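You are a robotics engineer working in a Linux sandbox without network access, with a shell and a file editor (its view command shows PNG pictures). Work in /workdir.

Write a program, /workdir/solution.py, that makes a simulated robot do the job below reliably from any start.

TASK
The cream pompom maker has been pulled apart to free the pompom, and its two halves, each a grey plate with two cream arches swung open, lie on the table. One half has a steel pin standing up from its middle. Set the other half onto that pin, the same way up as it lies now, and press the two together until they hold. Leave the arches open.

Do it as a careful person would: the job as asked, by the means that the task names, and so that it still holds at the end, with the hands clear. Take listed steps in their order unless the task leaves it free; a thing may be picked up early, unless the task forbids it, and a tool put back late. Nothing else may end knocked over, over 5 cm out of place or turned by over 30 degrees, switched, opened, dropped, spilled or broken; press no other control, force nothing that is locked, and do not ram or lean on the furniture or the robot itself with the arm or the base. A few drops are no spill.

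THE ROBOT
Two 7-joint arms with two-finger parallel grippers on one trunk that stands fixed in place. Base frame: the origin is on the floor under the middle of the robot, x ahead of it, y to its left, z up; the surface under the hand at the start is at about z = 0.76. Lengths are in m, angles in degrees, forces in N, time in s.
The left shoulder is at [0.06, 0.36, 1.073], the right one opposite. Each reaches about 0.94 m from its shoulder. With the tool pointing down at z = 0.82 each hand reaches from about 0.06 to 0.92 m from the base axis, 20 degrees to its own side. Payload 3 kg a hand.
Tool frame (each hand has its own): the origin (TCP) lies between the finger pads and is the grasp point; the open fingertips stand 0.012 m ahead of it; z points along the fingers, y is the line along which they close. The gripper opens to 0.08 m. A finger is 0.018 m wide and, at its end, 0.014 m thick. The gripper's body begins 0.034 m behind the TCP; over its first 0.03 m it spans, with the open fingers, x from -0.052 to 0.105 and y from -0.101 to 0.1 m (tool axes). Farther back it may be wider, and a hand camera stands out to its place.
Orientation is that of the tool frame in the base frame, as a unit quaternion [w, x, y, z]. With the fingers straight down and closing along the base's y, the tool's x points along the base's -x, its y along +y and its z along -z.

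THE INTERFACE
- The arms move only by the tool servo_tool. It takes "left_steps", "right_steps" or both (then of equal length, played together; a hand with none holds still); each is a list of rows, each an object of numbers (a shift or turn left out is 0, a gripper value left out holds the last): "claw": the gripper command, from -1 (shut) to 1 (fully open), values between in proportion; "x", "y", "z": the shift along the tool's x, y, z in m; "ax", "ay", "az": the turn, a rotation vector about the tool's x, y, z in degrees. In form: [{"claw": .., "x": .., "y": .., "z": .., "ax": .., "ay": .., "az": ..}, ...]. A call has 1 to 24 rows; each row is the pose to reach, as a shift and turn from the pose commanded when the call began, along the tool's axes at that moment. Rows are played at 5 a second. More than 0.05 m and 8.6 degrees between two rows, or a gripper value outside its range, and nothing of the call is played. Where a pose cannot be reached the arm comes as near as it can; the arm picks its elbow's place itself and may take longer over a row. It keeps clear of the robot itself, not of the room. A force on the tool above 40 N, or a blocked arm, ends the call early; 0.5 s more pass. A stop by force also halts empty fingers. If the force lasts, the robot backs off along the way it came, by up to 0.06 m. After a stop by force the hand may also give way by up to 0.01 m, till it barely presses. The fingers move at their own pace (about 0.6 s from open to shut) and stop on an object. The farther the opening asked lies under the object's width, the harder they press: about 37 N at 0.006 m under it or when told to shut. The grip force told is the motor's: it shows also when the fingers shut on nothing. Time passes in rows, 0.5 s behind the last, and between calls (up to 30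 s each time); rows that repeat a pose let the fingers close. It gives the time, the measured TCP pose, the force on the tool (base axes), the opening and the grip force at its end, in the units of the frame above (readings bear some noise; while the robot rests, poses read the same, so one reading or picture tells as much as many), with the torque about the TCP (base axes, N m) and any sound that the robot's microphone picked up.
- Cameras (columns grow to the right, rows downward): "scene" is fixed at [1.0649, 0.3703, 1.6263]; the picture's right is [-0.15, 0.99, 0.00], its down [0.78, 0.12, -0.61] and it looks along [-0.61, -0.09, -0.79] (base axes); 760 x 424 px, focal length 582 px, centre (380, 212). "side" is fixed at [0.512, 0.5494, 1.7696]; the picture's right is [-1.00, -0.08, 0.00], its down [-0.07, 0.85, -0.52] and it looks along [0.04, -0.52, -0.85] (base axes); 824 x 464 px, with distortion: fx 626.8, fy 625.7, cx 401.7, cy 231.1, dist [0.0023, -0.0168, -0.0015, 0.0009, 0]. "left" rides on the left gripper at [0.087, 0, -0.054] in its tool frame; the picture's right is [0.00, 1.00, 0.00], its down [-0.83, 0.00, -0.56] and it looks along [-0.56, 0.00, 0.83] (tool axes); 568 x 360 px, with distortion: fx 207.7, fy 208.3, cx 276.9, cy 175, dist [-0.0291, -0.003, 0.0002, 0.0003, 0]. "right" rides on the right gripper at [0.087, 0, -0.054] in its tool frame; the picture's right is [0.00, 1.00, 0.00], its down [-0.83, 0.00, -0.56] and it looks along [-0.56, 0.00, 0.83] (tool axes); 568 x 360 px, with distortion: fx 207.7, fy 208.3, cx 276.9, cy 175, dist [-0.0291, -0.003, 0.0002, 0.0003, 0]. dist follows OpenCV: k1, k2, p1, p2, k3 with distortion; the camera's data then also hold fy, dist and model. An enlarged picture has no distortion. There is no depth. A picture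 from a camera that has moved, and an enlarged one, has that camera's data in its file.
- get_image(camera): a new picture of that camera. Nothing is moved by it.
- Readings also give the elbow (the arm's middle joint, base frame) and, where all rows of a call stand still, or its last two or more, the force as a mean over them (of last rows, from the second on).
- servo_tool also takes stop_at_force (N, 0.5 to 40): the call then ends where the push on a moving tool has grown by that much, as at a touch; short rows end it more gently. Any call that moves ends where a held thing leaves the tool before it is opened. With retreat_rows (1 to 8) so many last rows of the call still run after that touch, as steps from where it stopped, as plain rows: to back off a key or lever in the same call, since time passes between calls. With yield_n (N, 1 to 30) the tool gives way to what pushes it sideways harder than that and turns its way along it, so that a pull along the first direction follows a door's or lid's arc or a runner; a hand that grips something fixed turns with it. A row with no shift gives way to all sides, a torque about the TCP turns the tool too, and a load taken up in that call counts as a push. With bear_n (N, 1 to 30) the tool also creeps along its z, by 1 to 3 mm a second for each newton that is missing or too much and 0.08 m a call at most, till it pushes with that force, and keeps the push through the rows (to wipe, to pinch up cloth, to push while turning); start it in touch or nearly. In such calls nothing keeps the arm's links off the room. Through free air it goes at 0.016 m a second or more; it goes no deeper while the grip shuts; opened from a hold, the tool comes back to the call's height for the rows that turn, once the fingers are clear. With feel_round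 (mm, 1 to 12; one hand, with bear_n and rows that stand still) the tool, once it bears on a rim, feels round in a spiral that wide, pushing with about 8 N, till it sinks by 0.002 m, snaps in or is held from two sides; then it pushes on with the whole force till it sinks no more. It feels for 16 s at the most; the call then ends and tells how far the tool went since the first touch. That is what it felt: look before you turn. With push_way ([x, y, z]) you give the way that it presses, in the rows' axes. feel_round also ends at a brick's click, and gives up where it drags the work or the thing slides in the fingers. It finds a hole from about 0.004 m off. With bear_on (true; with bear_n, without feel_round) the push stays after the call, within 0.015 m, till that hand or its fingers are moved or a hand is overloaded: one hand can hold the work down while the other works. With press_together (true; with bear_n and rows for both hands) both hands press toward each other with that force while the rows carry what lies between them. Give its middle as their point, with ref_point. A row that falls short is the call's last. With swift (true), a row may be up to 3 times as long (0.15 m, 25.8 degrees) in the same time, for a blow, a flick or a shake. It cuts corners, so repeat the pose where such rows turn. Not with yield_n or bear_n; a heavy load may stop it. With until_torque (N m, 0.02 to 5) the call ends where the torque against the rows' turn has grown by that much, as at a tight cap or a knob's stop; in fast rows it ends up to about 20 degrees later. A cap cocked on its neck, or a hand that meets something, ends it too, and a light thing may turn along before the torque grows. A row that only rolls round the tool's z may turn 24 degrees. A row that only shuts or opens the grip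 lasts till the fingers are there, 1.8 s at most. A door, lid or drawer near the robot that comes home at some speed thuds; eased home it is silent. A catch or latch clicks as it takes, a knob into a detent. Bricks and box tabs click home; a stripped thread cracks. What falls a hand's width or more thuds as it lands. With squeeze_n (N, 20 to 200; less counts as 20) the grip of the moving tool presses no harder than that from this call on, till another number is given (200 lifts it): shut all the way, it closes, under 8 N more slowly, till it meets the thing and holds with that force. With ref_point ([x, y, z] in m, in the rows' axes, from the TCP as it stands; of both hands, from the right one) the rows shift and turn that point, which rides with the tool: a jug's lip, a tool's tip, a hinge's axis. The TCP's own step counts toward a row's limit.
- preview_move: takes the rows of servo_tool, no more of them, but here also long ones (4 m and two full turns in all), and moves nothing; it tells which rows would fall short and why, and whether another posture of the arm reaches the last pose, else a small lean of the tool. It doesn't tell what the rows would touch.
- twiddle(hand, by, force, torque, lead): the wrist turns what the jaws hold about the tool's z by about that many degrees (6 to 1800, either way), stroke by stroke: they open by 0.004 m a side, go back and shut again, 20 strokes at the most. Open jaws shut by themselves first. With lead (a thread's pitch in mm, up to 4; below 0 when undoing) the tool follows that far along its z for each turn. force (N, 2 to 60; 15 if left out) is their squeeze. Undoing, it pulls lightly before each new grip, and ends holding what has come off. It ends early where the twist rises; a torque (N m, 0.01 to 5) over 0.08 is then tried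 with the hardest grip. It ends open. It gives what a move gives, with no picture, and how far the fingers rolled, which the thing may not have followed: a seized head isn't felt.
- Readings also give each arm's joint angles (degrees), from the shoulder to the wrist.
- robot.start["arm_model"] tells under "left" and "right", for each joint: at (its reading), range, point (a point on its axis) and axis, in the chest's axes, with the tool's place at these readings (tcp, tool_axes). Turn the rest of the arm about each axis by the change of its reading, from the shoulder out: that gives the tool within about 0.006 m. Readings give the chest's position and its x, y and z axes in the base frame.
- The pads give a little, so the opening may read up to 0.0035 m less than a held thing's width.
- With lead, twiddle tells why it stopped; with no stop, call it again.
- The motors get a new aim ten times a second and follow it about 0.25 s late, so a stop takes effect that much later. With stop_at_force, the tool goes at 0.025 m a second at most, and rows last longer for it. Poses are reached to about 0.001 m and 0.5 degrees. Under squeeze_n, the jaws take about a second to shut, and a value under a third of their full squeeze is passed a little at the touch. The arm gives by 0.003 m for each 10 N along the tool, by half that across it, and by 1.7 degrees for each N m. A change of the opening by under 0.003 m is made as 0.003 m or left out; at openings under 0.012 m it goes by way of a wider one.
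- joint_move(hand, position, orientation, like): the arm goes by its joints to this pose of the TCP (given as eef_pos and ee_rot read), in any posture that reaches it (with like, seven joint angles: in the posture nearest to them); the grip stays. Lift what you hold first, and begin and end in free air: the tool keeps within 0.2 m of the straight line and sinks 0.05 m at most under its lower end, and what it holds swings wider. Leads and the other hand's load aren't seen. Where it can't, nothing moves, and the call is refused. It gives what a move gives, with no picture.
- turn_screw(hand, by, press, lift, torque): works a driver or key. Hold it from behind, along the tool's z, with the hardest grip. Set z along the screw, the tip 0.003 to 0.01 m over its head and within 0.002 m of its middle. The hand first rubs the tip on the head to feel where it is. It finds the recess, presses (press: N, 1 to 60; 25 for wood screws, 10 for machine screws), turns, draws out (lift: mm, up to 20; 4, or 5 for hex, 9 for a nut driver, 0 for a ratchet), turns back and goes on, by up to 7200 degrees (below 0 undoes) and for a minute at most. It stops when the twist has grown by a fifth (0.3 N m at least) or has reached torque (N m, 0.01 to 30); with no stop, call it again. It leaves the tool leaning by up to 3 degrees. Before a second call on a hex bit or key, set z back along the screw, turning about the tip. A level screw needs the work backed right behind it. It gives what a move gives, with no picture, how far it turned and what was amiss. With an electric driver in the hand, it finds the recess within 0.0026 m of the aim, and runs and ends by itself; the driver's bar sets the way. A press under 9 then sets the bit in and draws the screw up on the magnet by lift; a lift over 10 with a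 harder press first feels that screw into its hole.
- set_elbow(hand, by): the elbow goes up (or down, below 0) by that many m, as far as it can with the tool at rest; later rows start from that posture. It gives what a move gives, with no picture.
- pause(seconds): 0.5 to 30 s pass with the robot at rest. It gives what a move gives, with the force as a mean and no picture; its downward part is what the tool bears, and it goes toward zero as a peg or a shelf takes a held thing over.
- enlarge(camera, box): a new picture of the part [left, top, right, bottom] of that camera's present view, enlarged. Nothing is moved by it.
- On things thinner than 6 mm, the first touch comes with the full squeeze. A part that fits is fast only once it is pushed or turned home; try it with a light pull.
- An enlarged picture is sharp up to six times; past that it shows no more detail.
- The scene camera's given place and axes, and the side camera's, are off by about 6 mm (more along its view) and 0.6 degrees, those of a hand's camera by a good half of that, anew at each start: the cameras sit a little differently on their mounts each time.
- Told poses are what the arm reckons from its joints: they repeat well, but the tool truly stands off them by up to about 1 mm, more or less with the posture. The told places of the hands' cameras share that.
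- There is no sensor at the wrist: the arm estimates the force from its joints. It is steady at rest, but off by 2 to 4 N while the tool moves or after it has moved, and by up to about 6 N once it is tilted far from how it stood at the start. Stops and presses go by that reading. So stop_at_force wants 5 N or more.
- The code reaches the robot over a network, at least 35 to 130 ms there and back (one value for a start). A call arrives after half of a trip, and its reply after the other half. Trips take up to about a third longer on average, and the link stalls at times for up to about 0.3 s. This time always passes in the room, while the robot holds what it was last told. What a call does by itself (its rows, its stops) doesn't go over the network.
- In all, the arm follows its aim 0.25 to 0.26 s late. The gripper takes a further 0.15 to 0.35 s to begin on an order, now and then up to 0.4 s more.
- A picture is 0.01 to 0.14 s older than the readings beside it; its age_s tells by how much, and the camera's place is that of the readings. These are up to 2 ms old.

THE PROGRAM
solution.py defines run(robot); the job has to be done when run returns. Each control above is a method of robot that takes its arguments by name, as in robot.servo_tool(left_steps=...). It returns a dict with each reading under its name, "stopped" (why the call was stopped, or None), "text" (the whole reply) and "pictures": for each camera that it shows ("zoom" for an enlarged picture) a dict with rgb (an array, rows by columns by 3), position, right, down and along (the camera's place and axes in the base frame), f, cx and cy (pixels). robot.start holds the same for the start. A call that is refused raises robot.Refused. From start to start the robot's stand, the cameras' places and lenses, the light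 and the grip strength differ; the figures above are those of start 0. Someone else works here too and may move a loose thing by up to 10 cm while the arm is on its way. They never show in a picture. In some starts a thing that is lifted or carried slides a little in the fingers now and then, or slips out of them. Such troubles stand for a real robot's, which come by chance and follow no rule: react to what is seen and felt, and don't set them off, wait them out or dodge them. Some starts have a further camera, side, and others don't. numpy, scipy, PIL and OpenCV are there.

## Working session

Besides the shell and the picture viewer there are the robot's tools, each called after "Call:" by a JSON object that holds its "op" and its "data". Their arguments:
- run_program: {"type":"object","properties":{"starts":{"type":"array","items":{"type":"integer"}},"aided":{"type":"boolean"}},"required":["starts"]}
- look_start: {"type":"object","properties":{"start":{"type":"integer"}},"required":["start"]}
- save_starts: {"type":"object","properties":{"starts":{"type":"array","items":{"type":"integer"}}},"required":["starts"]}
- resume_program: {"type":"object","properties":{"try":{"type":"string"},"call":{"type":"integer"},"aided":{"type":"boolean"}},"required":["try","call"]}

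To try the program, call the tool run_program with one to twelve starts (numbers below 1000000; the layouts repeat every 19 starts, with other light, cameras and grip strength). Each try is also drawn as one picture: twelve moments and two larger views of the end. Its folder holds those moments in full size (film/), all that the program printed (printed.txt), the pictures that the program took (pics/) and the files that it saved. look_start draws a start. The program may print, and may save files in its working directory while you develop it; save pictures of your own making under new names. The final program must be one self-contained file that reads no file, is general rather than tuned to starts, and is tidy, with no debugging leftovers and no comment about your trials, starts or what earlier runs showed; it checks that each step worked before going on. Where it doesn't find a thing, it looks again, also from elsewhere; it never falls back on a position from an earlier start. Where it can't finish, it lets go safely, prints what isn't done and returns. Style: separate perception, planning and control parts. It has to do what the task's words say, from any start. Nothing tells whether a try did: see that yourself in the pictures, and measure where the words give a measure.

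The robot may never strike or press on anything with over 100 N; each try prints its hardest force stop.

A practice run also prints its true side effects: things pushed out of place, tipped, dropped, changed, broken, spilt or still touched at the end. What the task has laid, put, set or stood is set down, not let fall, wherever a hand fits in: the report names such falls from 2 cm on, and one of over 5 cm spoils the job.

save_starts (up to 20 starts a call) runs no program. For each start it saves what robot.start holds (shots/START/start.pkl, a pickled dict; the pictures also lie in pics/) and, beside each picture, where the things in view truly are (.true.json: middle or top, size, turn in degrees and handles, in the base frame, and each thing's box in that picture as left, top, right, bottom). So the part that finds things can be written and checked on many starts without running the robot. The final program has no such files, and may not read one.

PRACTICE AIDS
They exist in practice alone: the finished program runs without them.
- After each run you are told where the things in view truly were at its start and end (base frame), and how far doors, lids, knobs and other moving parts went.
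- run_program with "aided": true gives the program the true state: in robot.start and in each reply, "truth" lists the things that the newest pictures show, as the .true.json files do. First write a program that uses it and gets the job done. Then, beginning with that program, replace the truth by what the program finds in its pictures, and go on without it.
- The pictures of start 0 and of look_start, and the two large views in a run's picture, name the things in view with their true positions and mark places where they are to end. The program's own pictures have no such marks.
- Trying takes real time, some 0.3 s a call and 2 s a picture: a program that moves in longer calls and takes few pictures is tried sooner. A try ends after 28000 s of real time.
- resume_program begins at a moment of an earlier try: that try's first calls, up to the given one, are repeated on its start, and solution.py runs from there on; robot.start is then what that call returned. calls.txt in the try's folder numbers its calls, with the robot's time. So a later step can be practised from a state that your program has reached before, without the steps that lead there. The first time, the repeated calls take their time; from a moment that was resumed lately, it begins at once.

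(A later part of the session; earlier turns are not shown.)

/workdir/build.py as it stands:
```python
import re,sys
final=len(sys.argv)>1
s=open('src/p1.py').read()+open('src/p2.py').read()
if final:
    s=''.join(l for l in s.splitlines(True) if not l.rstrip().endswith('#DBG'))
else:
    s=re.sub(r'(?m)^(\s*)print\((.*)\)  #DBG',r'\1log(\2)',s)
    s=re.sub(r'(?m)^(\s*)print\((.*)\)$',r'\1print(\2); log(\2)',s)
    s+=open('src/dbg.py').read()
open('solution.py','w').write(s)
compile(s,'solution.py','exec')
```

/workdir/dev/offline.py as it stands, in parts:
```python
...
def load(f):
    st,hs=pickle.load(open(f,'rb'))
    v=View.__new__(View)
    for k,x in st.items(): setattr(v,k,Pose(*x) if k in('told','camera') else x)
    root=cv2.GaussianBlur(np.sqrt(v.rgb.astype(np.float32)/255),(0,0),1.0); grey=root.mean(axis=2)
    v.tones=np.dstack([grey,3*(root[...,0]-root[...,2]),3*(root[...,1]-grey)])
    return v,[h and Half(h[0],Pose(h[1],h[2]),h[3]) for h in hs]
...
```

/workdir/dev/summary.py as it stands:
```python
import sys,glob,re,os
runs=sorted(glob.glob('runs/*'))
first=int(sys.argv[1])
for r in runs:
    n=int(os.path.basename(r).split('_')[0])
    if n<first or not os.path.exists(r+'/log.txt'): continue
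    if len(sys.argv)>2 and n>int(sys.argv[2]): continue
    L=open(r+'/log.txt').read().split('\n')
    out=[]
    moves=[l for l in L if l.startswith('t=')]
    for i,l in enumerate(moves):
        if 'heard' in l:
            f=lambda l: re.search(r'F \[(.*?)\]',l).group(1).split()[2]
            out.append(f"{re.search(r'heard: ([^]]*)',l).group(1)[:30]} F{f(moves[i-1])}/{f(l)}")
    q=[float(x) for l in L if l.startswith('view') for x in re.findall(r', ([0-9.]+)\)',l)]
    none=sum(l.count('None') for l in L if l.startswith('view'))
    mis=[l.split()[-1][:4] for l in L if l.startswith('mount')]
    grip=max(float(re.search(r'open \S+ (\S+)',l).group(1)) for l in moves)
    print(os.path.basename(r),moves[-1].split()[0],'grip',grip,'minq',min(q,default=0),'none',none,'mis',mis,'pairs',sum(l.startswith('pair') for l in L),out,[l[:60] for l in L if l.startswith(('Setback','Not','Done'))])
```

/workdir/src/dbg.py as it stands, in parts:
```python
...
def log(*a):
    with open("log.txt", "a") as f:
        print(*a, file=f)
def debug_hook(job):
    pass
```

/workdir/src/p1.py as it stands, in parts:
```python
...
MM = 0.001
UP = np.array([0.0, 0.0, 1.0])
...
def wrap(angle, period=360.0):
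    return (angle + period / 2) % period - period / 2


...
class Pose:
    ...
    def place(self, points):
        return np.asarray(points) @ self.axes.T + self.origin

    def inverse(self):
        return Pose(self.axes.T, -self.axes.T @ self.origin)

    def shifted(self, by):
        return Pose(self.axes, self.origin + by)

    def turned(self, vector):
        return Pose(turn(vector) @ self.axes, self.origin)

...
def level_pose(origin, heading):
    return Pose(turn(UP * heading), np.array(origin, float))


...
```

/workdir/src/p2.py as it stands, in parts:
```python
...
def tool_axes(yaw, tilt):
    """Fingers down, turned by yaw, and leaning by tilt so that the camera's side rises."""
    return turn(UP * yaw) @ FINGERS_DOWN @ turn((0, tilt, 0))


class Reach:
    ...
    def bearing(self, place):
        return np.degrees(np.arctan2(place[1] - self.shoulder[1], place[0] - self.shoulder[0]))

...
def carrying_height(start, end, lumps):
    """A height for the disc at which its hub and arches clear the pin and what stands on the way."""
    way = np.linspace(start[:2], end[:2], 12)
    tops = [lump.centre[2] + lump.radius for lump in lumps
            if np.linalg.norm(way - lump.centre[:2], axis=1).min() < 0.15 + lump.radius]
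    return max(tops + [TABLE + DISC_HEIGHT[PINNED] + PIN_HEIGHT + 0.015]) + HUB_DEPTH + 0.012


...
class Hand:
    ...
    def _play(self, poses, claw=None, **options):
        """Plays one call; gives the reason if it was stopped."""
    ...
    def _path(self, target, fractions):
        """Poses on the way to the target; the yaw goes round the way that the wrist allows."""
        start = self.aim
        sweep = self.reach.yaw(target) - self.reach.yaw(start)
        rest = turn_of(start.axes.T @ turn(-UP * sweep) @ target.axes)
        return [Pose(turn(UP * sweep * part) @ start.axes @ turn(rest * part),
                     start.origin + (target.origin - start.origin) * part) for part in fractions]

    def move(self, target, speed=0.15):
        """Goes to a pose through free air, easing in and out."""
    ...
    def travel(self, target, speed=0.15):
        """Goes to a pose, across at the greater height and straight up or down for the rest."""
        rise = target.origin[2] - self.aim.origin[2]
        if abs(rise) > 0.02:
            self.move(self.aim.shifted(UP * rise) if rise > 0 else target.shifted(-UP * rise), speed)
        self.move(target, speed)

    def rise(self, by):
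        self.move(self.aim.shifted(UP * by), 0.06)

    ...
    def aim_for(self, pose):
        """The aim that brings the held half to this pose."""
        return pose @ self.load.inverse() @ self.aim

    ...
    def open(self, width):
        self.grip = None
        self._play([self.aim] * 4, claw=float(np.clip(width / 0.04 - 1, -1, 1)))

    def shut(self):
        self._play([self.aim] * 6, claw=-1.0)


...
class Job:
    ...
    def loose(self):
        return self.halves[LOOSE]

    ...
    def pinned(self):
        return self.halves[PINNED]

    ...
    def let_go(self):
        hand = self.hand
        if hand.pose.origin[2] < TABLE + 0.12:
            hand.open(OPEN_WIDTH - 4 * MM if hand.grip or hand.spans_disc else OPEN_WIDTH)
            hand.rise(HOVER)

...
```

Call:
{"op": "run_program", "data": {"starts": [11,19,20,21,22,23,24,25]}}

```text
start 11: the program ran to its end; ended at 84 s after 57 calls; force stops 0; side effects: none; picture: runs/016_start11/film.png
truly, at the start (base frame, m): cream first upper arch middle [0.705, -0.173, 0.765], turned to 172.0 degrees (shut 0.0, open 180.0); pompom maker half middle [0.7, -0.09, 0.768], turned -90.0 degrees; cream second upper arch middle [0.697, -0.007, 0.765], turned to 168.0 degrees (shut 0.0, open 180.0); loose yarn middle [0.807, -0.371, 0.773]; index card middle [0.675, -0.505, 0.761], turned -87.0 degrees; pompom maker half middle [0.7, 0.41, 0.785], turned -78.0 degrees; red first upper arch middle [0.694, 0.405, 0.782], turned to 0.0 degrees (shut 0.0, open 180.0); red first lower arch middle [0.694, 0.405, 0.771], turned to 0.0 degrees (shut 0.0, open 180.0); pompom hanging loop middle [0.825, -0.001, 0.765]; red second upper arch middle [0.706, 0.415, 0.782], turned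 to -0.0 degrees (shut 0.0, open 180.0); cream second lower arch middle [0.739, 0.11, 0.772], turned to 168.0 degrees (shut 0.0, open 180.0); red second lower arch middle [0.706, 0.415, 0.771], turned to -0.0 degrees (shut 0.0, open 180.0); pompom middle [0.809, 0.048, 0.786]; rubber stamp middle [0.78, -0.545, 0.798], turned -84.0 degrees; short pompom tie middle [0.855, 0.044, 0.763]; long pompom tie middle [0.859, 0.044, 0.765]
truly, at the end (base frame, m): pompom maker half middle [0.822, 0.115, 0.785], turned -7.0 degrees; pompom middle [0.809, 0.048, 0.786]; pompom maker middle [0.822, 0.115, 0.768], turned 1.0 degrees; cream second upper arch middle [0.739, 0.122, 0.781], turned to 168.0 degrees (shut 0.0, open 180.0); cream first upper arch middle [0.905, 0.11, 0.781], turned to 171.8 degrees (shut 0.0, open 180.0); cream second lower arch middle [0.739, 0.111, 0.772], turned to 168.0 degrees (shut 0.0, open 180.0); cream first lower arch middle [0.905, 0.121, 0.772], turned to 172.0 degrees (shut 0.0, open 180.0); long pompom tie middle [0.859, 0.044, 0.765]; short pompom tie middle [0.855, 0.044, 0.763]; yarn snippet middle [0.858, 0.198, 0.761], turned -98.0 degrees; pompom hanging loop middle [0.825, -0.001, 0.765]; pompom tie middle [0.818, 0.355, 0.764]; cereal bowl middle [1.07, 0.04, 0.794], turned -90.0 degrees; pompom middle [0.846, 0.402, 0.78]; pompom maker half middle [0.7, 0.41, 0.785], turned -78.0 degrees; red first upper arch middle [0.694, 0.405, 0.782], turned to 0.0 degrees (shut 0.0, open 180.0)
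truly, parts that move: cream first upper arch turns from 0 (shut) to 180 (open) degrees: 172 at the start, 171.8 to 172 on the way, 171.8 at the end; cream second upper arch turns from 0 (shut) to 180 (open) degrees: 168 at the start, 167.8 to 168 on the way, 168 at the end; red first upper arch turns from 0 (shut) to 180 (open) degrees: 0 at the start, 0 to 0 on the way, 0 at the end; red first lower arch turns from 0 (shut) to 180 (open) degrees: 0 at the start, 0 to 0 on the way, 0 at the end; red second upper arch turns from 0 (shut) to 180 (open) degrees: -0 at the start, -0 to -0 on the way, -0 at the end; cream second lower arch turns from 0 (shut) to 180 (open) degrees: 168 at the start, 168 to 168 on the way, 168 at the end; red second lower arch turns from 0 (shut) to 180 (open) degrees: -0 at the start, -0 to -0 on the way, -0 at the end; cream first lower arch turns from 0 (shut) to 180 (open) degrees: 172 at the start, 172 to 172 on the way, 172 at the end
Done: the halves are pressed together and hold.

start 19: the program ran to its end; ended at 88 s after 56 calls; force stops 0; side effects: none; picture: runs/016_start19/film.png
truly, at the start (base frame, m): cream first upper arch middle [0.605, -0.123, 0.765], turned to 172.0 degrees (shut 0.0, open 180.0); pompom maker half middle [0.6, -0.04, 0.768], turned -90.0 degrees; cream second upper arch middle [0.597, 0.043, 0.765], turned to 168.0 degrees (shut 0.0, open 180.0); loose yarn middle [0.707, -0.321, 0.773]; pompom hanging loop middle [0.725, 0.049, 0.765]; pompom maker half middle [0.6, 0.46, 0.785], turned -78.0 degrees; red first upper arch middle [0.594, 0.455, 0.782], turned to 0.0 degrees (shut 0.0, open 180.0); pompom middle [0.709, 0.098, 0.786]; red first lower arch middle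 [0.594, 0.455, 0.771], turned to 0.0 degrees (shut 0.0, open 180.0); red second upper arch middle [0.606, 0.465, 0.782], turned to -0.0 degrees (shut 0.0, open 180.0); cream second lower arch middle [0.639, 0.16, 0.772], turned to 168.0 degrees (shut 0.0, open 180.0); red second lower arch middle [0.606, 0.465, 0.771], turned to -0.0 degrees (shut 0.0, open 180.0); pompom maker middle [0.6, 0.46, 0.768], turned -78.0 degrees; short pompom tie middle [0.755, 0.094, 0.763]; long pompom tie middle [0.759, 0.094, 0.765]; yarn snippet middle [0.67, 0.4, 0.761], turned 4.0 degrees
truly, at the end (base frame, m): pompom maker half middle [0.722, 0.163, 0.785], turned 1.0 degrees; pompom middle [0.709, 0.098, 0.786]; pompom maker middle [0.722, 0.163, 0.768], turned 1.0 degrees; cream first upper arch middle [0.804, 0.17, 0.781], turned to 172.0 degrees (shut 0.0, open 180.0); cream second upper arch middle [0.638, 0.159, 0.781], turned to 168.0 degrees (shut 0.0, open 180.0); cream first lower arch middle [0.804, 0.17, 0.772], turned to 172.0 degrees (shut 0.0, open 180.0); cream second lower arch middle [0.638, 0.159, 0.772], turned to 168.0 degrees (shut 0.0, open 180.0); long pompom tie middle [0.759, 0.094, 0.765]; short pompom tie middle [0.755, 0.094, 0.763]; yarn snippet middle [0.758, 0.248, 0.761], turned -98.0 degrees; pompom hanging loop middle [0.725, 0.049, 0.765]; pompom tie middle [0.719, 0.405, 0.764]; yarn snippet middle [0.67, 0.4, 0.761], turned 4.0 degrees; cereal bowl middle [0.97, 0.09, 0.794], turned -90.0 degrees; index card middle [0.575, -0.455, 0.761], turned -87.0 degrees; pompom middle [0.746, 0.452, 0.78]
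truly, parts that move: cream first upper arch turns from 0 (shut) to 180 (open) degrees: 172 at the start, 172 to 172 on the way, 172 at the end; cream second upper arch turns from 0 (shut) to 180 (open) degrees: 168 at the start, 168 to 168 on the way, 168 at the end; red first upper arch turns from 0 (shut) to 180 (open) degrees: 0 at the start, 0 to 0 on the way, 0 at the end; red first lower arch turns from 0 (shut) to 180 (open) degrees: 0 at the start, 0 to 0 on the way, 0 at the end; red second upper arch turns from 0 (shut) to 180 (open) degrees: -0 at the start, -0 to -0 on the way, -0 at the end; cream second lower arch turns from 0 (shut) to 180 (open) degrees: 168 at the start, 168 to 168 on the way, 168 at the end; red second lower arch turns from 0 (shut) to 180 (open) degrees: -0 at the start, -0 to -0 on the way, -0 at the end; yarn winder spindle turns from 0 (shut) to 360 (open) degrees: 0 at the start, 0 to 0 on the way, 0 at the end
Done: the halves are pressed together and hold.

start 20: the program ran to its end; ended at 83 s after 56 calls; force stops 0; side effects: none; picture: runs/016_start20/film.png
truly, at the start (base frame, m): cream first upper arch middle [0.655, -0.173, 0.765], turned to 172.0 degrees (shut 0.0, open 180.0); pompom maker half middle [0.65, 0.41, 0.785], turned -78.0 degrees; red first upper arch middle [0.644, 0.405, 0.782], turned to 0.0 degrees (shut 0.0, open 180.0); red second upper arch middle [0.656, 0.415, 0.782], turned to -0.0 degrees (shut 0.0, open 180.0); red first lower arch middle [0.644, 0.405, 0.771], turned to 0.0 degrees (shut 0.0, open 180.0); red second lower arch middle [0.656, 0.415, 0.771], turned to -0.0 degrees (shut 0.0, open 180.0); loose yarn middle [0.757, -0.371, 0.773]; pompom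 maker middle [0.65, 0.41, 0.768], turned -78.0 degrees; pompom maker half middle [0.65, -0.09, 0.768], turned -90.0 degrees; pompom tie middle [0.769, 0.355, 0.764]; cream second lower arch middle [0.689, 0.11, 0.772], turned to 168.0 degrees (shut 0.0, open 180.0); index card middle [0.625, -0.505, 0.761], turned -87.0 degrees; pompom middle [0.796, 0.402, 0.78]; pompom maker middle [0.772, 0.114, 0.768], turned 1.0 degrees; pompom maker half middle [0.665, 0.555, 0.785], turned -98.0 degrees; rubber stamp middle [0.73, -0.545, 0.798], turned -84.0 degrees
truly, at the end (base frame, m): pompom maker half middle [0.772, 0.115, 0.785], turned -5.0 degrees; pompom middle [0.759, 0.048, 0.786]; pompom maker middle [0.772, 0.115, 0.768], turned 1.0 degrees; cream first upper arch middle [0.855, 0.113, 0.781], turned to 171.7 degrees (shut 0.0, open 180.0); cream second upper arch middle [0.689, 0.12, 0.781], turned to 168.0 degrees (shut 0.0, open 180.0); cream first lower arch middle [0.855, 0.122, 0.772], turned to 172.0 degrees (shut 0.0, open 180.0); cream second lower arch middle [0.689, 0.111, 0.772], turned to 168.0 degrees (shut 0.0, open 180.0); long pompom tie middle [0.809, 0.044, 0.765]; short pompom tie middle [0.805, 0.044, 0.763]; yarn snippet middle [0.808, 0.198, 0.761], turned -98.0 degrees; pompom hanging loop middle [0.775, -0.001, 0.765]; pompom tie middle [0.769, 0.355, 0.764]; cereal bowl middle [1.02, 0.04, 0.794], turned -90.0 degrees; pompom middle [0.796, 0.402, 0.78]; index card middle [0.625, -0.505, 0.761], turned -87.0 degrees; pompom maker half middle [0.65, 0.41, 0.785], turned -78.0 degrees
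truly, parts that move: cream first upper arch turns from 0 (shut) to 180 (open) degrees: 172 at the start, 171.7 to 172 on the way, 171.7 at the end; red first upper arch turns from 0 (shut) to 180 (open) degrees: 0 at the start, 0 to 0 on the way, 0 at the end; red second upper arch turns from 0 (shut) to 180 (open) degrees: -0 at the start, -0 to -0 on the way, -0 at the end; red first lower arch turns from 0 (shut) to 180 (open) degrees: 0 at the start, 0 to 0 on the way, 0 at the end; red second lower arch turns from 0 (shut) to 180 (open) degrees: -0 at the start, -0 to -0 on the way, -0 at the end; cream second lower arch turns from 0 (shut) to 180 (open) degrees: 168 at the start, 168 to 168 on the way, 168 at the end; orange first upper arch turns from 0 (shut) to 180 (open) degrees: 0 at the start, 0 to 0 on the way, 0 at the end; orange second upper arch turns from 0 (shut) to 180 (open) degrees: -0 at the start, -0 to -0 on the way, -0 at the end
Done: the halves are pressed together and hold.

start 21: the program ran to its end; ended at 82 s after 56 calls; force stops 0; side effects: none; picture: runs/016_start21/film.png
truly, at the start (base frame, m): cream first upper arch middle [0.705, -0.173, 0.765], turned to 172.0 degrees (shut 0.0, open 180.0); pompom maker half middle [0.7, -0.09, 0.768], turned -90.0 degrees; loose yarn middle [0.807, -0.371, 0.773]; red first upper arch middle [0.694, 0.405, 0.782], turned to 0.0 degrees (shut 0.0, open 180.0); pompom maker half middle [0.7, 0.41, 0.785], turned -78.0 degrees; index card middle [0.675, -0.505, 0.761], turned -87.0 degrees; red first lower arch middle [0.694, 0.405, 0.771], turned to 0.0 degrees (shut 0.0, open 180.0); cream second upper arch middle [0.697, -0.007, 0.765], turned to 168.0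 degrees (shut 0.0, open 180.0); cream second lower arch middle [0.739, 0.11, 0.772], turned to 168.0 degrees (shut 0.0, open 180.0); red second upper arch middle [0.706, 0.415, 0.782], turned to -0.0 degrees (shut 0.0, open 180.0); pompom maker middle [0.7, 0.41, 0.768], turned -78.0 degrees; red second lower arch middle [0.706, 0.415, 0.771], turned to -0.0 degrees (shut 0.0, open 180.0); yarn snippet middle [0.77, 0.35, 0.761], turned 4.0 degrees; rubber stamp middle [0.78, -0.545, 0.798], turned -84.0 degrees; pompom hanging loop middle [0.825, -0.001, 0.765]; pompom tie middle [0.819, 0.355, 0.764]
truly, at the end (base frame, m): cream pompom maker pin middle [0.822, 0.114, 0.781], turned to 0.0 degrees (shut 0.0, open 360.0); pompom maker half middle [0.822, 0.114, 0.785], turned -4.0 degrees; pompom middle [0.809, 0.048, 0.786]; pompom maker middle [0.822, 0.114, 0.768], turned 1.0 degrees; cream second upper arch middle [0.738, 0.117, 0.781], turned to 167.7 degrees (shut 0.0, open 180.0); cream first upper arch middle [0.905, 0.113, 0.781], turned to 171.8 degrees (shut 0.0, open 180.0); cream second lower arch middle [0.738, 0.11, 0.772], turned to 168.0 degrees (shut 0.0, open 180.0); cream first lower arch middle [0.904, 0.12, 0.772], turned to 172.0 degrees (shut 0.0, open 180.0); long pompom tie middle [0.859, 0.044, 0.765]; short pompom tie middle [0.855, 0.044, 0.763]; yarn snippet middle [0.858, 0.198, 0.761], turned -98.0 degrees; pompom hanging loop middle [0.825, -0.001, 0.765]; pompom tie middle [0.819, 0.355, 0.764]; yarn snippet middle [0.77, 0.35, 0.761], turned 4.0 degrees; cereal bowl middle [1.07, 0.04, 0.794], turned -90.0 degrees; pompom middle [0.846, 0.402, 0.78]
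truly, parts that move: cream first upper arch turns from 0 (shut) to 180 (open) degrees: 172 at the start, 171.8 to 172 on the way, 171.8 at the end; red first upper arch turns from 0 (shut) to 180 (open) degrees: 0 at the start, 0 to 0 on the way, 0 at the end; red first lower arch turns from 0 (shut) to 180 (open) degrees: 0 at the start, 0 to 0 on the way, 0 at the end; cream second upper arch turns from 0 (shut) to 180 (open) degrees: 168 at the start, 167.7 to 168 on the way, 167.7 at the end; cream second lower arch turns from 0 (shut) to 180 (open) degrees: 168 at the start, 168 to 168 on the way, 168 at the end; red second upper arch turns from 0 (shut) to 180 (open) degrees: -0 at the start, -0 to -0 on the way, -0 at the end; red second lower arch turns from 0 (shut) to 180 (open) degrees: -0 at the start, -0 to -0 on the way, -0 at the end; orange first upper arch turns from 0 (shut) to 180 (open) degrees: 0 at the start, 0 to 0 on the way, 0 at the end
Done: the halves are pressed together and hold.

start 22: the program ran to its end; ended at 91 s after 57 calls; force stops 0; side effects: none; picture: runs/016_start22/film.png
truly, at the start (base frame, m): cream first upper arch middle [0.605, -0.123, 0.765], turned to 172.0 degrees (shut 0.0, open 180.0); pompom maker half middle [0.6, 0.46, 0.785], turned -78.0 degrees; red first upper arch middle [0.594, 0.455, 0.782], turned to 0.0 degrees (shut 0.0, open 180.0); loose yarn middle [0.707, -0.321, 0.773]; red second upper arch middle [0.606, 0.465, 0.782], turned to -0.0 degrees (shut 0.0, open 180.0); red first lower arch middle [0.594, 0.455, 0.771], turned to 0.0 degrees (shut 0.0, open 180.0); red second lower arch middle [0.606, 0.465, 0.771], turned to -0.0 degrees (shut 0.0, open 180.0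); pompom maker half middle [0.6, -0.04, 0.768], turned -90.0 degrees; pompom maker middle [0.6, 0.46, 0.768], turned -78.0 degrees; pompom tie middle [0.719, 0.405, 0.764]; cream second lower arch middle [0.639, 0.16, 0.772], turned to 168.0 degrees (shut 0.0, open 180.0); pompom middle [0.746, 0.452, 0.78]; cream second upper arch middle [0.597, 0.043, 0.765], turned to 168.0 degrees (shut 0.0, open 180.0); index card middle [0.575, -0.455, 0.761], turned -87.0 degrees; pompom maker half middle [0.615, 0.605, 0.785], turned -98.0 degrees; orange first upper arch middle [0.599, 0.604, 0.781], turned to 0.0 degrees (shut 0.0, open 180.0)
truly, at the end (base frame, m): pompom maker half middle [0.722, 0.163, 0.785], turned 1.0 degrees; pompom middle [0.709, 0.098, 0.786]; pompom maker middle [0.722, 0.163, 0.768], turned 1.0 degrees; cream second upper arch middle [0.639, 0.159, 0.781], turned to 168.0 degrees (shut 0.0, open 180.0); cream first upper arch middle [0.805, 0.169, 0.781], turned to 172.0 degrees (shut 0.0, open 180.0); cream second lower arch middle [0.639, 0.158, 0.772], turned to 168.0 degrees (shut 0.0, open 180.0); cream first lower arch middle [0.805, 0.17, 0.772], turned to 172.0 degrees (shut 0.0, open 180.0); long pompom tie middle [0.759, 0.094, 0.765]; short pompom tie middle [0.755, 0.094, 0.763]; yarn snippet middle [0.758, 0.248, 0.761], turned -98.0 degrees; pompom hanging loop middle [0.725, 0.049, 0.765]; pompom tie middle [0.719, 0.405, 0.764]; cereal bowl middle [0.97, 0.09, 0.794], turned -90.0 degrees; index card middle [0.575, -0.455, 0.761], turned -87.0 degrees; pompom middle [0.746, 0.452, 0.78]; ink pad middle [0.615, -0.6, 0.768], turned -90.0 degrees
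truly, parts that move: cream first upper arch turns from 0 (shut) to 180 (open) degrees: 172 at the start, 172 to 172 on the way, 172 at the end; red first upper arch turns from 0 (shut) to 180 (open) degrees: 0 at the start, 0 to 0 on the way, 0 at the end; red second upper arch turns from 0 (shut) to 180 (open) degrees: -0 at the start, -0 to -0 on the way, -0 at the end; red first lower arch turns from 0 (shut) to 180 (open) degrees: 0 at the start, 0 to 0 on the way, 0 at the end; red second lower arch turns from 0 (shut) to 180 (open) degrees: -0 at the start, -0 to -0 on the way, -0 at the end; cream second lower arch turns from 0 (shut) to 180 (open) degrees: 168 at the start, 168 to 168 on the way, 168 at the end; cream second upper arch turns from 0 (shut) to 180 (open) degrees: 168 at the start, 168 to 168 on the way, 168 at the end; orange first upper arch turns from 0 (shut) to 180 (open) degrees: 0 at the start, 0 to 0 on the way, 0 at the end
Done: the halves are pressed together and hold.

start 23: the program ran to its end; ended at 82 s after 56 calls; force stops 0; side effects: none; picture: runs/016_start23/film.png
truly, at the start (base frame, m): cream first upper arch middle [0.655, -0.173, 0.765], turned to 172.0 degrees (shut 0.0, open 180.0); cream second lower arch middle [0.689, 0.11, 0.772], turned to 168.0 degrees (shut 0.0, open 180.0); pompom maker half middle [0.65, -0.09, 0.768], turned -90.0 degrees; pompom maker half middle [0.65, 0.41, 0.785], turned -78.0 degrees; red first upper arch middle [0.644, 0.405, 0.782], turned to 0.0 degrees (shut 0.0, open 180.0); red second upper arch middle [0.656, 0.415, 0.782], turned to -0.0 degrees (shut 0.0, open 180.0); red first lower arch middle [0.644, 0.405, 0.771], turned to 0.0 degrees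 (shut 0.0, open 180.0); loose yarn middle [0.757, -0.371, 0.773]; red second lower arch middle [0.656, 0.415, 0.771], turned to -0.0 degrees (shut 0.0, open 180.0); pompom maker middle [0.772, 0.114, 0.768], turned 1.0 degrees; pompom maker middle [0.65, 0.41, 0.768], turned -78.0 degrees; pompom tie middle [0.769, 0.355, 0.764]; pompom middle [0.759, 0.048, 0.786]; pompom middle [0.796, 0.402, 0.78]; cream second upper arch middle [0.647, -0.007, 0.765], turned to 168.0 degrees (shut 0.0, open 180.0); cream first lower arch middle [0.855, 0.121, 0.772], turned to 172.0 degrees (shut 0.0, open 180.0)
truly, at the end (base frame, m): pompom maker half middle [0.772, 0.115, 0.785], turned -3.0 degrees; pompom middle [0.759, 0.048, 0.786]; pompom maker middle [0.772, 0.115, 0.768], turned 0.0 degrees; cream first upper arch middle [0.855, 0.116, 0.781], turned to 171.9 degrees (shut 0.0, open 180.0); cream second upper arch middle [0.689, 0.116, 0.781], turned to 167.9 degrees (shut 0.0, open 180.0); cream first lower arch middle [0.855, 0.12, 0.772], turned to 172.0 degrees (shut 0.0, open 180.0); cream second lower arch middle [0.689, 0.112, 0.772], turned to 168.0 degrees (shut 0.0, open 180.0); long pompom tie middle [0.809, 0.044, 0.765]; short pompom tie middle [0.805, 0.044, 0.763]; yarn snippet middle [0.808, 0.198, 0.761], turned -98.0 degrees; pompom hanging loop middle [0.775, -0.001, 0.765]; pompom tie middle [0.769, 0.355, 0.764]; cereal bowl middle [1.02, 0.04, 0.794], turned -90.0 degrees; pompom middle [0.796, 0.402, 0.78]; index card middle [0.625, -0.505, 0.761], turned -87.0 degrees; pompom maker half middle [0.65, 0.41, 0.785], turned -78.0 degrees
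truly, parts that move: cream first upper arch turns from 0 (shut) to 180 (open) degrees: 172 at the start, 171.9 to 172 on the way, 171.9 at the end; cream second lower arch turns from 0 (shut) to 180 (open) degrees: 168 at the start, 168 to 168 on the way, 168 at the end; red first upper arch turns from 0 (shut) to 180 (open) degrees: 0 at the start, 0 to 0 on the way, 0 at the end; red second upper arch turns from 0 (shut) to 180 (open) degrees: -0 at the start, -0 to -0 on the way, -0 at the end; red first lower arch turns from 0 (shut) to 180 (open) degrees: 0 at the start, 0 to 0 on the way, 0 at the end; red second lower arch turns from 0 (shut) to 180 (open) degrees: -0 at the start, -0 to -0 on the way, -0 at the end; cream second upper arch turns from 0 (shut) to 180 (open) degrees: 168 at the start, 167.9 to 168 on the way, 167.9 at the end; cream first lower arch turns from 0 (shut) to 180 (open) degrees: 172 at the start, 172 to 172 on the way, 172 at the end
Done: the halves are pressed together and hold.

start 24: the program ran to its end; ended at 83 s after 61 calls; force stops 0; side effects: none; picture: runs/016_start24/film.png
truly, at the start (base frame, m): red first upper arch middle [0.694, 0.405, 0.782], turned to 0.0 degrees (shut 0.0, open 180.0); pompom maker half middle [0.7, 0.41, 0.785], turned -78.0 degrees; red first lower arch middle [0.694, 0.405, 0.771], turned to 0.0 degrees (shut 0.0, open 180.0); red second upper arch middle [0.706, 0.415, 0.782], turned to -0.0 degrees (shut 0.0, open 180.0); pompom maker middle [0.7, 0.41, 0.768], turned -78.0 degrees; red second lower arch middle [0.706, 0.415, 0.771], turned to -0.0 degrees (shut 0.0, open 180.0); cream first upper arch middle [0.705, -0.173, 0.765], turned to 172.0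 degrees (shut 0.0, open 180.0); cream second lower arch middle [0.739, 0.11, 0.772], turned to 168.0 degrees (shut 0.0, open 180.0); pompom maker half middle [0.7, -0.09, 0.768], turned -90.0 degrees; cream second upper arch middle [0.697, -0.007, 0.765], turned to 168.0 degrees (shut 0.0, open 180.0); pompom tie middle [0.819, 0.355, 0.764]; orange first upper arch middle [0.699, 0.554, 0.781], turned to 0.0 degrees (shut 0.0, open 180.0); index card middle [0.675, -0.505, 0.761], turned -87.0 degrees; orange first lower arch middle [0.699, 0.554, 0.772], turned to 0.0 degrees (shut 0.0, open 180.0); pompom maker half middle [0.715, 0.555, 0.785], turned -98.0 degrees; loose yarn middle [0.807, -0.371, 0.773]
truly, at the end (base frame, m): pompom maker half middle [0.822, 0.115, 0.785], turned 1.0 degrees; pompom middle [0.809, 0.048, 0.786]; pompom maker middle [0.822, 0.115, 0.768], turned 1.0 degrees; cream second upper arch middle [0.739, 0.111, 0.781], turned to 168.0 degrees (shut 0.0, open 180.0); cream first upper arch middle [0.905, 0.121, 0.781], turned to 172.0 degrees (shut 0.0, open 180.0); cream second lower arch middle [0.739, 0.111, 0.772], turned to 168.0 degrees (shut 0.0, open 180.0); cream first lower arch middle [0.905, 0.121, 0.772], turned to 172.0 degrees (shut 0.0, open 180.0); long pompom tie middle [0.859, 0.044, 0.765]; short pompom tie middle [0.855, 0.044, 0.763]; yarn snippet middle [0.858, 0.198, 0.761], turned -98.0 degrees; pompom hanging loop middle [0.825, -0.001, 0.765]; pompom tie middle [0.819, 0.355, 0.764]; cereal bowl middle [1.07, 0.04, 0.794], turned -90.0 degrees; pompom middle [0.846, 0.402, 0.78]; pompom maker half middle [0.7, 0.41, 0.785], turned -78.0 degrees; red first upper arch middle [0.694, 0.405, 0.782], turned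 to 0.0 degrees (shut 0.0, open 180.0)
truly, parts that move: red first upper arch turns from 0 (shut) to 180 (open) degrees: 0 at the start, 0 to 0 on the way, 0 at the end; red first lower arch turns from 0 (shut) to 180 (open) degrees: 0 at the start, 0 to 0 on the way, 0 at the end; red second upper arch turns from 0 (shut) to 180 (open) degrees: -0 at the start, -0 to -0 on the way, -0 at the end; red second lower arch turns from 0 (shut) to 180 (open) degrees: -0 at the start, -0 to -0 on the way, -0 at the end; cream first upper arch turns from 0 (shut) to 180 (open) degrees: 172 at the start, 172 to 172 on the way, 172 at the end; cream second lower arch turns from 0 (shut) to 180 (open) degrees: 168 at the start, 168 to 168 on the way, 168 at the end; cream second upper arch turns from 0 (shut) to 180 (open) degrees: 168 at the start, 168 to 168 on the way, 168 at the end; orange first upper arch turns from 0 (shut) to 180 (open) degrees: 0 at the start, 0 to 0 on the way, 0 at the end
Done: the halves are pressed together and hold.

start 25: the program ran to its end; ended at 91 s after 61 calls; force stops 0; side effects: none; picture: runs/016_start25/film.png
truly, at the start (base frame, m): cream first upper arch middle [0.605, -0.123, 0.765], turned to 172.0 degrees (shut 0.0, open 180.0); pompom maker half middle [0.6, -0.04, 0.768], turned -90.0 degrees; loose yarn middle [0.707, -0.321, 0.773]; cream second upper arch middle [0.597, 0.043, 0.765], turned to 168.0 degrees (shut 0.0, open 180.0); pompom maker half middle [0.6, 0.46, 0.785], turned -78.0 degrees; red first upper arch middle [0.594, 0.455, 0.782], turned to 0.0 degrees (shut 0.0, open 180.0); red first lower arch middle [0.594, 0.455, 0.771], turned to 0.0 degrees (shut 0.0, open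 180.0); red second upper arch middle [0.606, 0.465, 0.782], turned to -0.0 degrees (shut 0.0, open 180.0); pompom hanging loop middle [0.725, 0.049, 0.765]; cream second lower arch middle [0.639, 0.16, 0.772], turned to 168.0 degrees (shut 0.0, open 180.0); red second lower arch middle [0.606, 0.465, 0.771], turned to -0.0 degrees (shut 0.0, open 180.0); index card middle [0.575, -0.455, 0.761], turned -87.0 degrees; pompom maker middle [0.6, 0.46, 0.768], turned -78.0 degrees; pompom middle [0.709, 0.098, 0.786]; pompom tie middle [0.718, 0.405, 0.764]; rubber stamp middle [0.68, -0.495, 0.798], turned -84.0 degrees
truly, at the end (base frame, m): pompom maker half middle [0.722, 0.164, 0.785], turned 1.0 degrees; pompom middle [0.709, 0.098, 0.786]; pompom maker middle [0.722, 0.164, 0.768], turned 1.0 degrees; cream second upper arch middle [0.639, 0.16, 0.781], turned to 168.0 degrees (shut 0.0, open 180.0); cream first upper arch middle [0.805, 0.17, 0.781], turned to 172.0 degrees (shut 0.0, open 180.0); cream second lower arch middle [0.639, 0.16, 0.772], turned to 168.0 degrees (shut 0.0, open 180.0); cream first lower arch middle [0.805, 0.171, 0.772], turned to 172.0 degrees (shut 0.0, open 180.0); long pompom tie middle [0.759, 0.094, 0.765]; short pompom tie middle [0.755, 0.094, 0.763]; yarn snippet middle [0.758, 0.248, 0.761], turned -98.0 degrees; pompom hanging loop middle [0.725, 0.049, 0.765]; pompom tie middle [0.718, 0.405, 0.764]; cereal bowl middle [0.97, 0.09, 0.794], turned -90.0 degrees; index card middle [0.575, -0.455, 0.761], turned -87.0 degrees; pompom middle [0.746, 0.452, 0.78]; ink pad middle [0.615, -0.6, 0.768], turned -90.0 degrees
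truly, parts that move: cream first upper arch turns from 0 (shut) to 180 (open) degrees: 172 at the start, 172 to 172 on the way, 172 at the end; cream second upper arch turns from 0 (shut) to 180 (open) degrees: 168 at the start, 168 to 168 on the way, 168 at the end; red first upper arch turns from 0 (shut) to 180 (open) degrees: 0 at the start, 0 to 0 on the way, 0 at the end; red first lower arch turns from 0 (shut) to 180 (open) degrees: 0 at the start, 0 to 0 on the way, 0 at the end; red second upper arch turns from 0 (shut) to 180 (open) degrees: -0 at the start, -0 to -0 on the way, -0 at the end; cream second lower arch turns from 0 (shut) to 180 (open) degrees: 168 at the start, 168 to 168 on the way, 168 at the end; red second lower arch turns from 0 (shut) to 180 (open) degrees: -0 at the start, -0 to -0 on the way, -0 at the end; yarn winder spindle turns from 0 (shut) to 360 (open) degrees: 0 at the start, 0 to 0 on the way, 0 at the end
Done: the halves are pressed together and hold.
```

```bash
cd /workdir; python3 dev/summary.py 16; grep -h ^pull runs/016*/log.txt | tr '\n' ' '
```

```text
016_start11 t=83.9 grip 42.0 minq 0.46 none 0 mis ['1.66'] pairs 5 ["snap' F19.3/21."] ['Done: the halves are pressed together and hold.']
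016_start19 t=88.1 grip 39.6 minq 0.49 none 0 mis ['1.34'] pairs 5 ["snap' F22.3/22.5"] ['Done: the halves are pressed together and hold.']
016_start20 t=83.0 grip 35.1 minq 0.6 none 0 mis ['1.42'] pairs 5 ["snap' F18.6/20.6"] ['Done: the halves are pressed together and hold.']
016_start21 t=82.3 grip 34.0 minq 0.73 none 0 mis ['1.40'] pairs 5 ["snap' F20.6/21.8"] ['Done: the halves are pressed together and hold.']
016_start22 t=91.4 grip 44.4 minq 0.73 none 0 mis ['1.35'] pairs 5 ["snap' F26.2/27.3"] ['Done: the halves are pressed together and hold.']
016_start23 t=81.8 grip 33.2 minq 0.65 none 0 mis ['1.70'] pairs 5 ["snap' F21.3/22.8"] ['Done: the halves are pressed together and hold.']
016_start24 t=83.3 grip 43.9 minq 0.85 none 0 mis ['1.01'] pairs 7 ["snap' F22.3/23.6"] ['Done: the halves are pressed together and hold.']
016_start25 t=91.4 grip 35.3 minq 0.69 none 0 mis ['1.43'] pairs 7 ["snap' F20./23.4"] ['Done: the halves are pressed together and hold.']
pull [0.4 3.9] pull [0.2 2.9] pull [0.5 2.8] pull [0.5 2.2] pull [0.2 2.6] pull [0.5 2.6] pull [0.5 2.6] pull [0.2 2.4] 
```

```bash
cd /workdir && python3 - <<'EOF'
s=open('src/dbg.py').read()
s=s[:s.index('def debug_hook')]
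s+='''def debug_hook(job):
    hand = job.hand; robot = hand.robot
    key = tuple(np.round(robot.start["left_eef_pos"], 3))
    fault = FAULTS.get(key)
    log("FAULT", fault)
    if not fault: return
    kind = fault[0]
    def let_fall():
        robot.servo_tool(**{hand.side + "_steps": [{"claw": 0.6}] * 4})
        robot.servo_tool(**{hand.side + "_steps": [{"claw": -1.0}] * 4})
    def once(obj, name, fn):
        orig = getattr(obj, name)
        def wrapped(*a, **k):
            setattr(obj, name, orig)
            return fn(orig, *a, **k)
        setattr(obj, name, wrapped)
    if kind == "drop":
        def carry(orig, place, heading):
            h = carrying_height(hand.load.origin, place, job.loose.lumps + job.pinned.lumps)
            hand.rise(h - hand.load.origin[2])
            hand.move(hand._path(level_pose((*place[:2], h), heading) @ hand.grip.inverse(), [fault[1]])[0], 0.08)
            let_fall()
            return orig(place, heading)
        once(job, "carry", carry)
    if kind == "weak":
        once(hand, "press", lambda orig: hand._play([hand.aim.shifted(-UP * 6 * MM)] * 4))
    if kind in ("miss", "dropnear", "dropon"):
        def set_on_pin(orig):
            def feel(o, target, *a):
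                if kind == "miss":
                    d = np.array([*fault[1:], 0]) * MM
                    hand.move(hand.aim.shifted(d)); return o(target.shifted(d))
                if kind == "dropon":
                    o(target)
                else:
                    hand.move(hand.aim.shifted(np.array(fault[1:]) * MM))
                let_fall()
                return o(hand.aim)
            once(hand, "feel", feel)
            return orig()
        once(job, "set_on_pin", set_on_pin)
    if kind == "loose":
        def take(orig):
            old = job.loose.pose
            orig()
            new = level_pose(old.origin + np.array([*fault[1:3], 0]) * MM, old.heading + fault[3])
            job.carry(new.origin, new.heading); hand.feel(hand.aim_for(new)); job.let_go()
            job.loose.pose = old
            log("MOVED")
            return orig()
        once(job, "take", take)
    if kind == "pin":
        def take(orig):
            p = job.pinned.pose
            yaw = min((p.heading + 90, p.heading - 90), key=lambda y: abs(wrap(y - hand.reach.bearing(p.origin) + 130)))
            tool = Pose(tool_axes(yaw, 20), p.origin + UP * 0.021)
            hand.travel(tool.shifted(UP * 0.07)); hand.open(0.025); hand.feel(tool); hand.shut()
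            hand.move(hand.aim.shifted(np.array([*fault[1:3], 0]) * MM).turned(UP * fault[3]), 0.03)
            hand.open(0.025); hand.rise(0.07)
            log("MOVED")
            return orig()
        once(job, "take", take)
'''
open('src/dbg.py','w').write(s)
s=open('build.py').read()
s=s.replace("    s+=open('src/dbg.py').read()\n","""    s+=open('src/dbg.py').read()
    import pickle,numpy as np
    F=eval(open('faults.txt').read())
    s+='FAULTS='+repr({tuple(float(v) for v in np.round(pickle.load(open(f'shots/{k}/start.pkl','rb'))['left_eef_pos'],3)):f for k,f in F.items()})+'\\n'
""")
open('build.py','w').write(s)
s=open('dev/summary.py').read()
s=s.replace("print(os.path.basename(r),","print(os.path.basename(r),[l[6:] for l in L if l.startswith('FAULT')],")
open('dev/summary.py','w').write(s)
EOF
cat > faults.txt <<'EOF'
{0:('weak',),1:('miss',2.5,0),2:('drop',0.3),3:('drop',0.65),4:('drop',1.0),5:('dropon',),6:('dropnear',3,2,4),8:('loose',50,-80,20)}
EOF
python3 build.py
```

```text
(no output)
```

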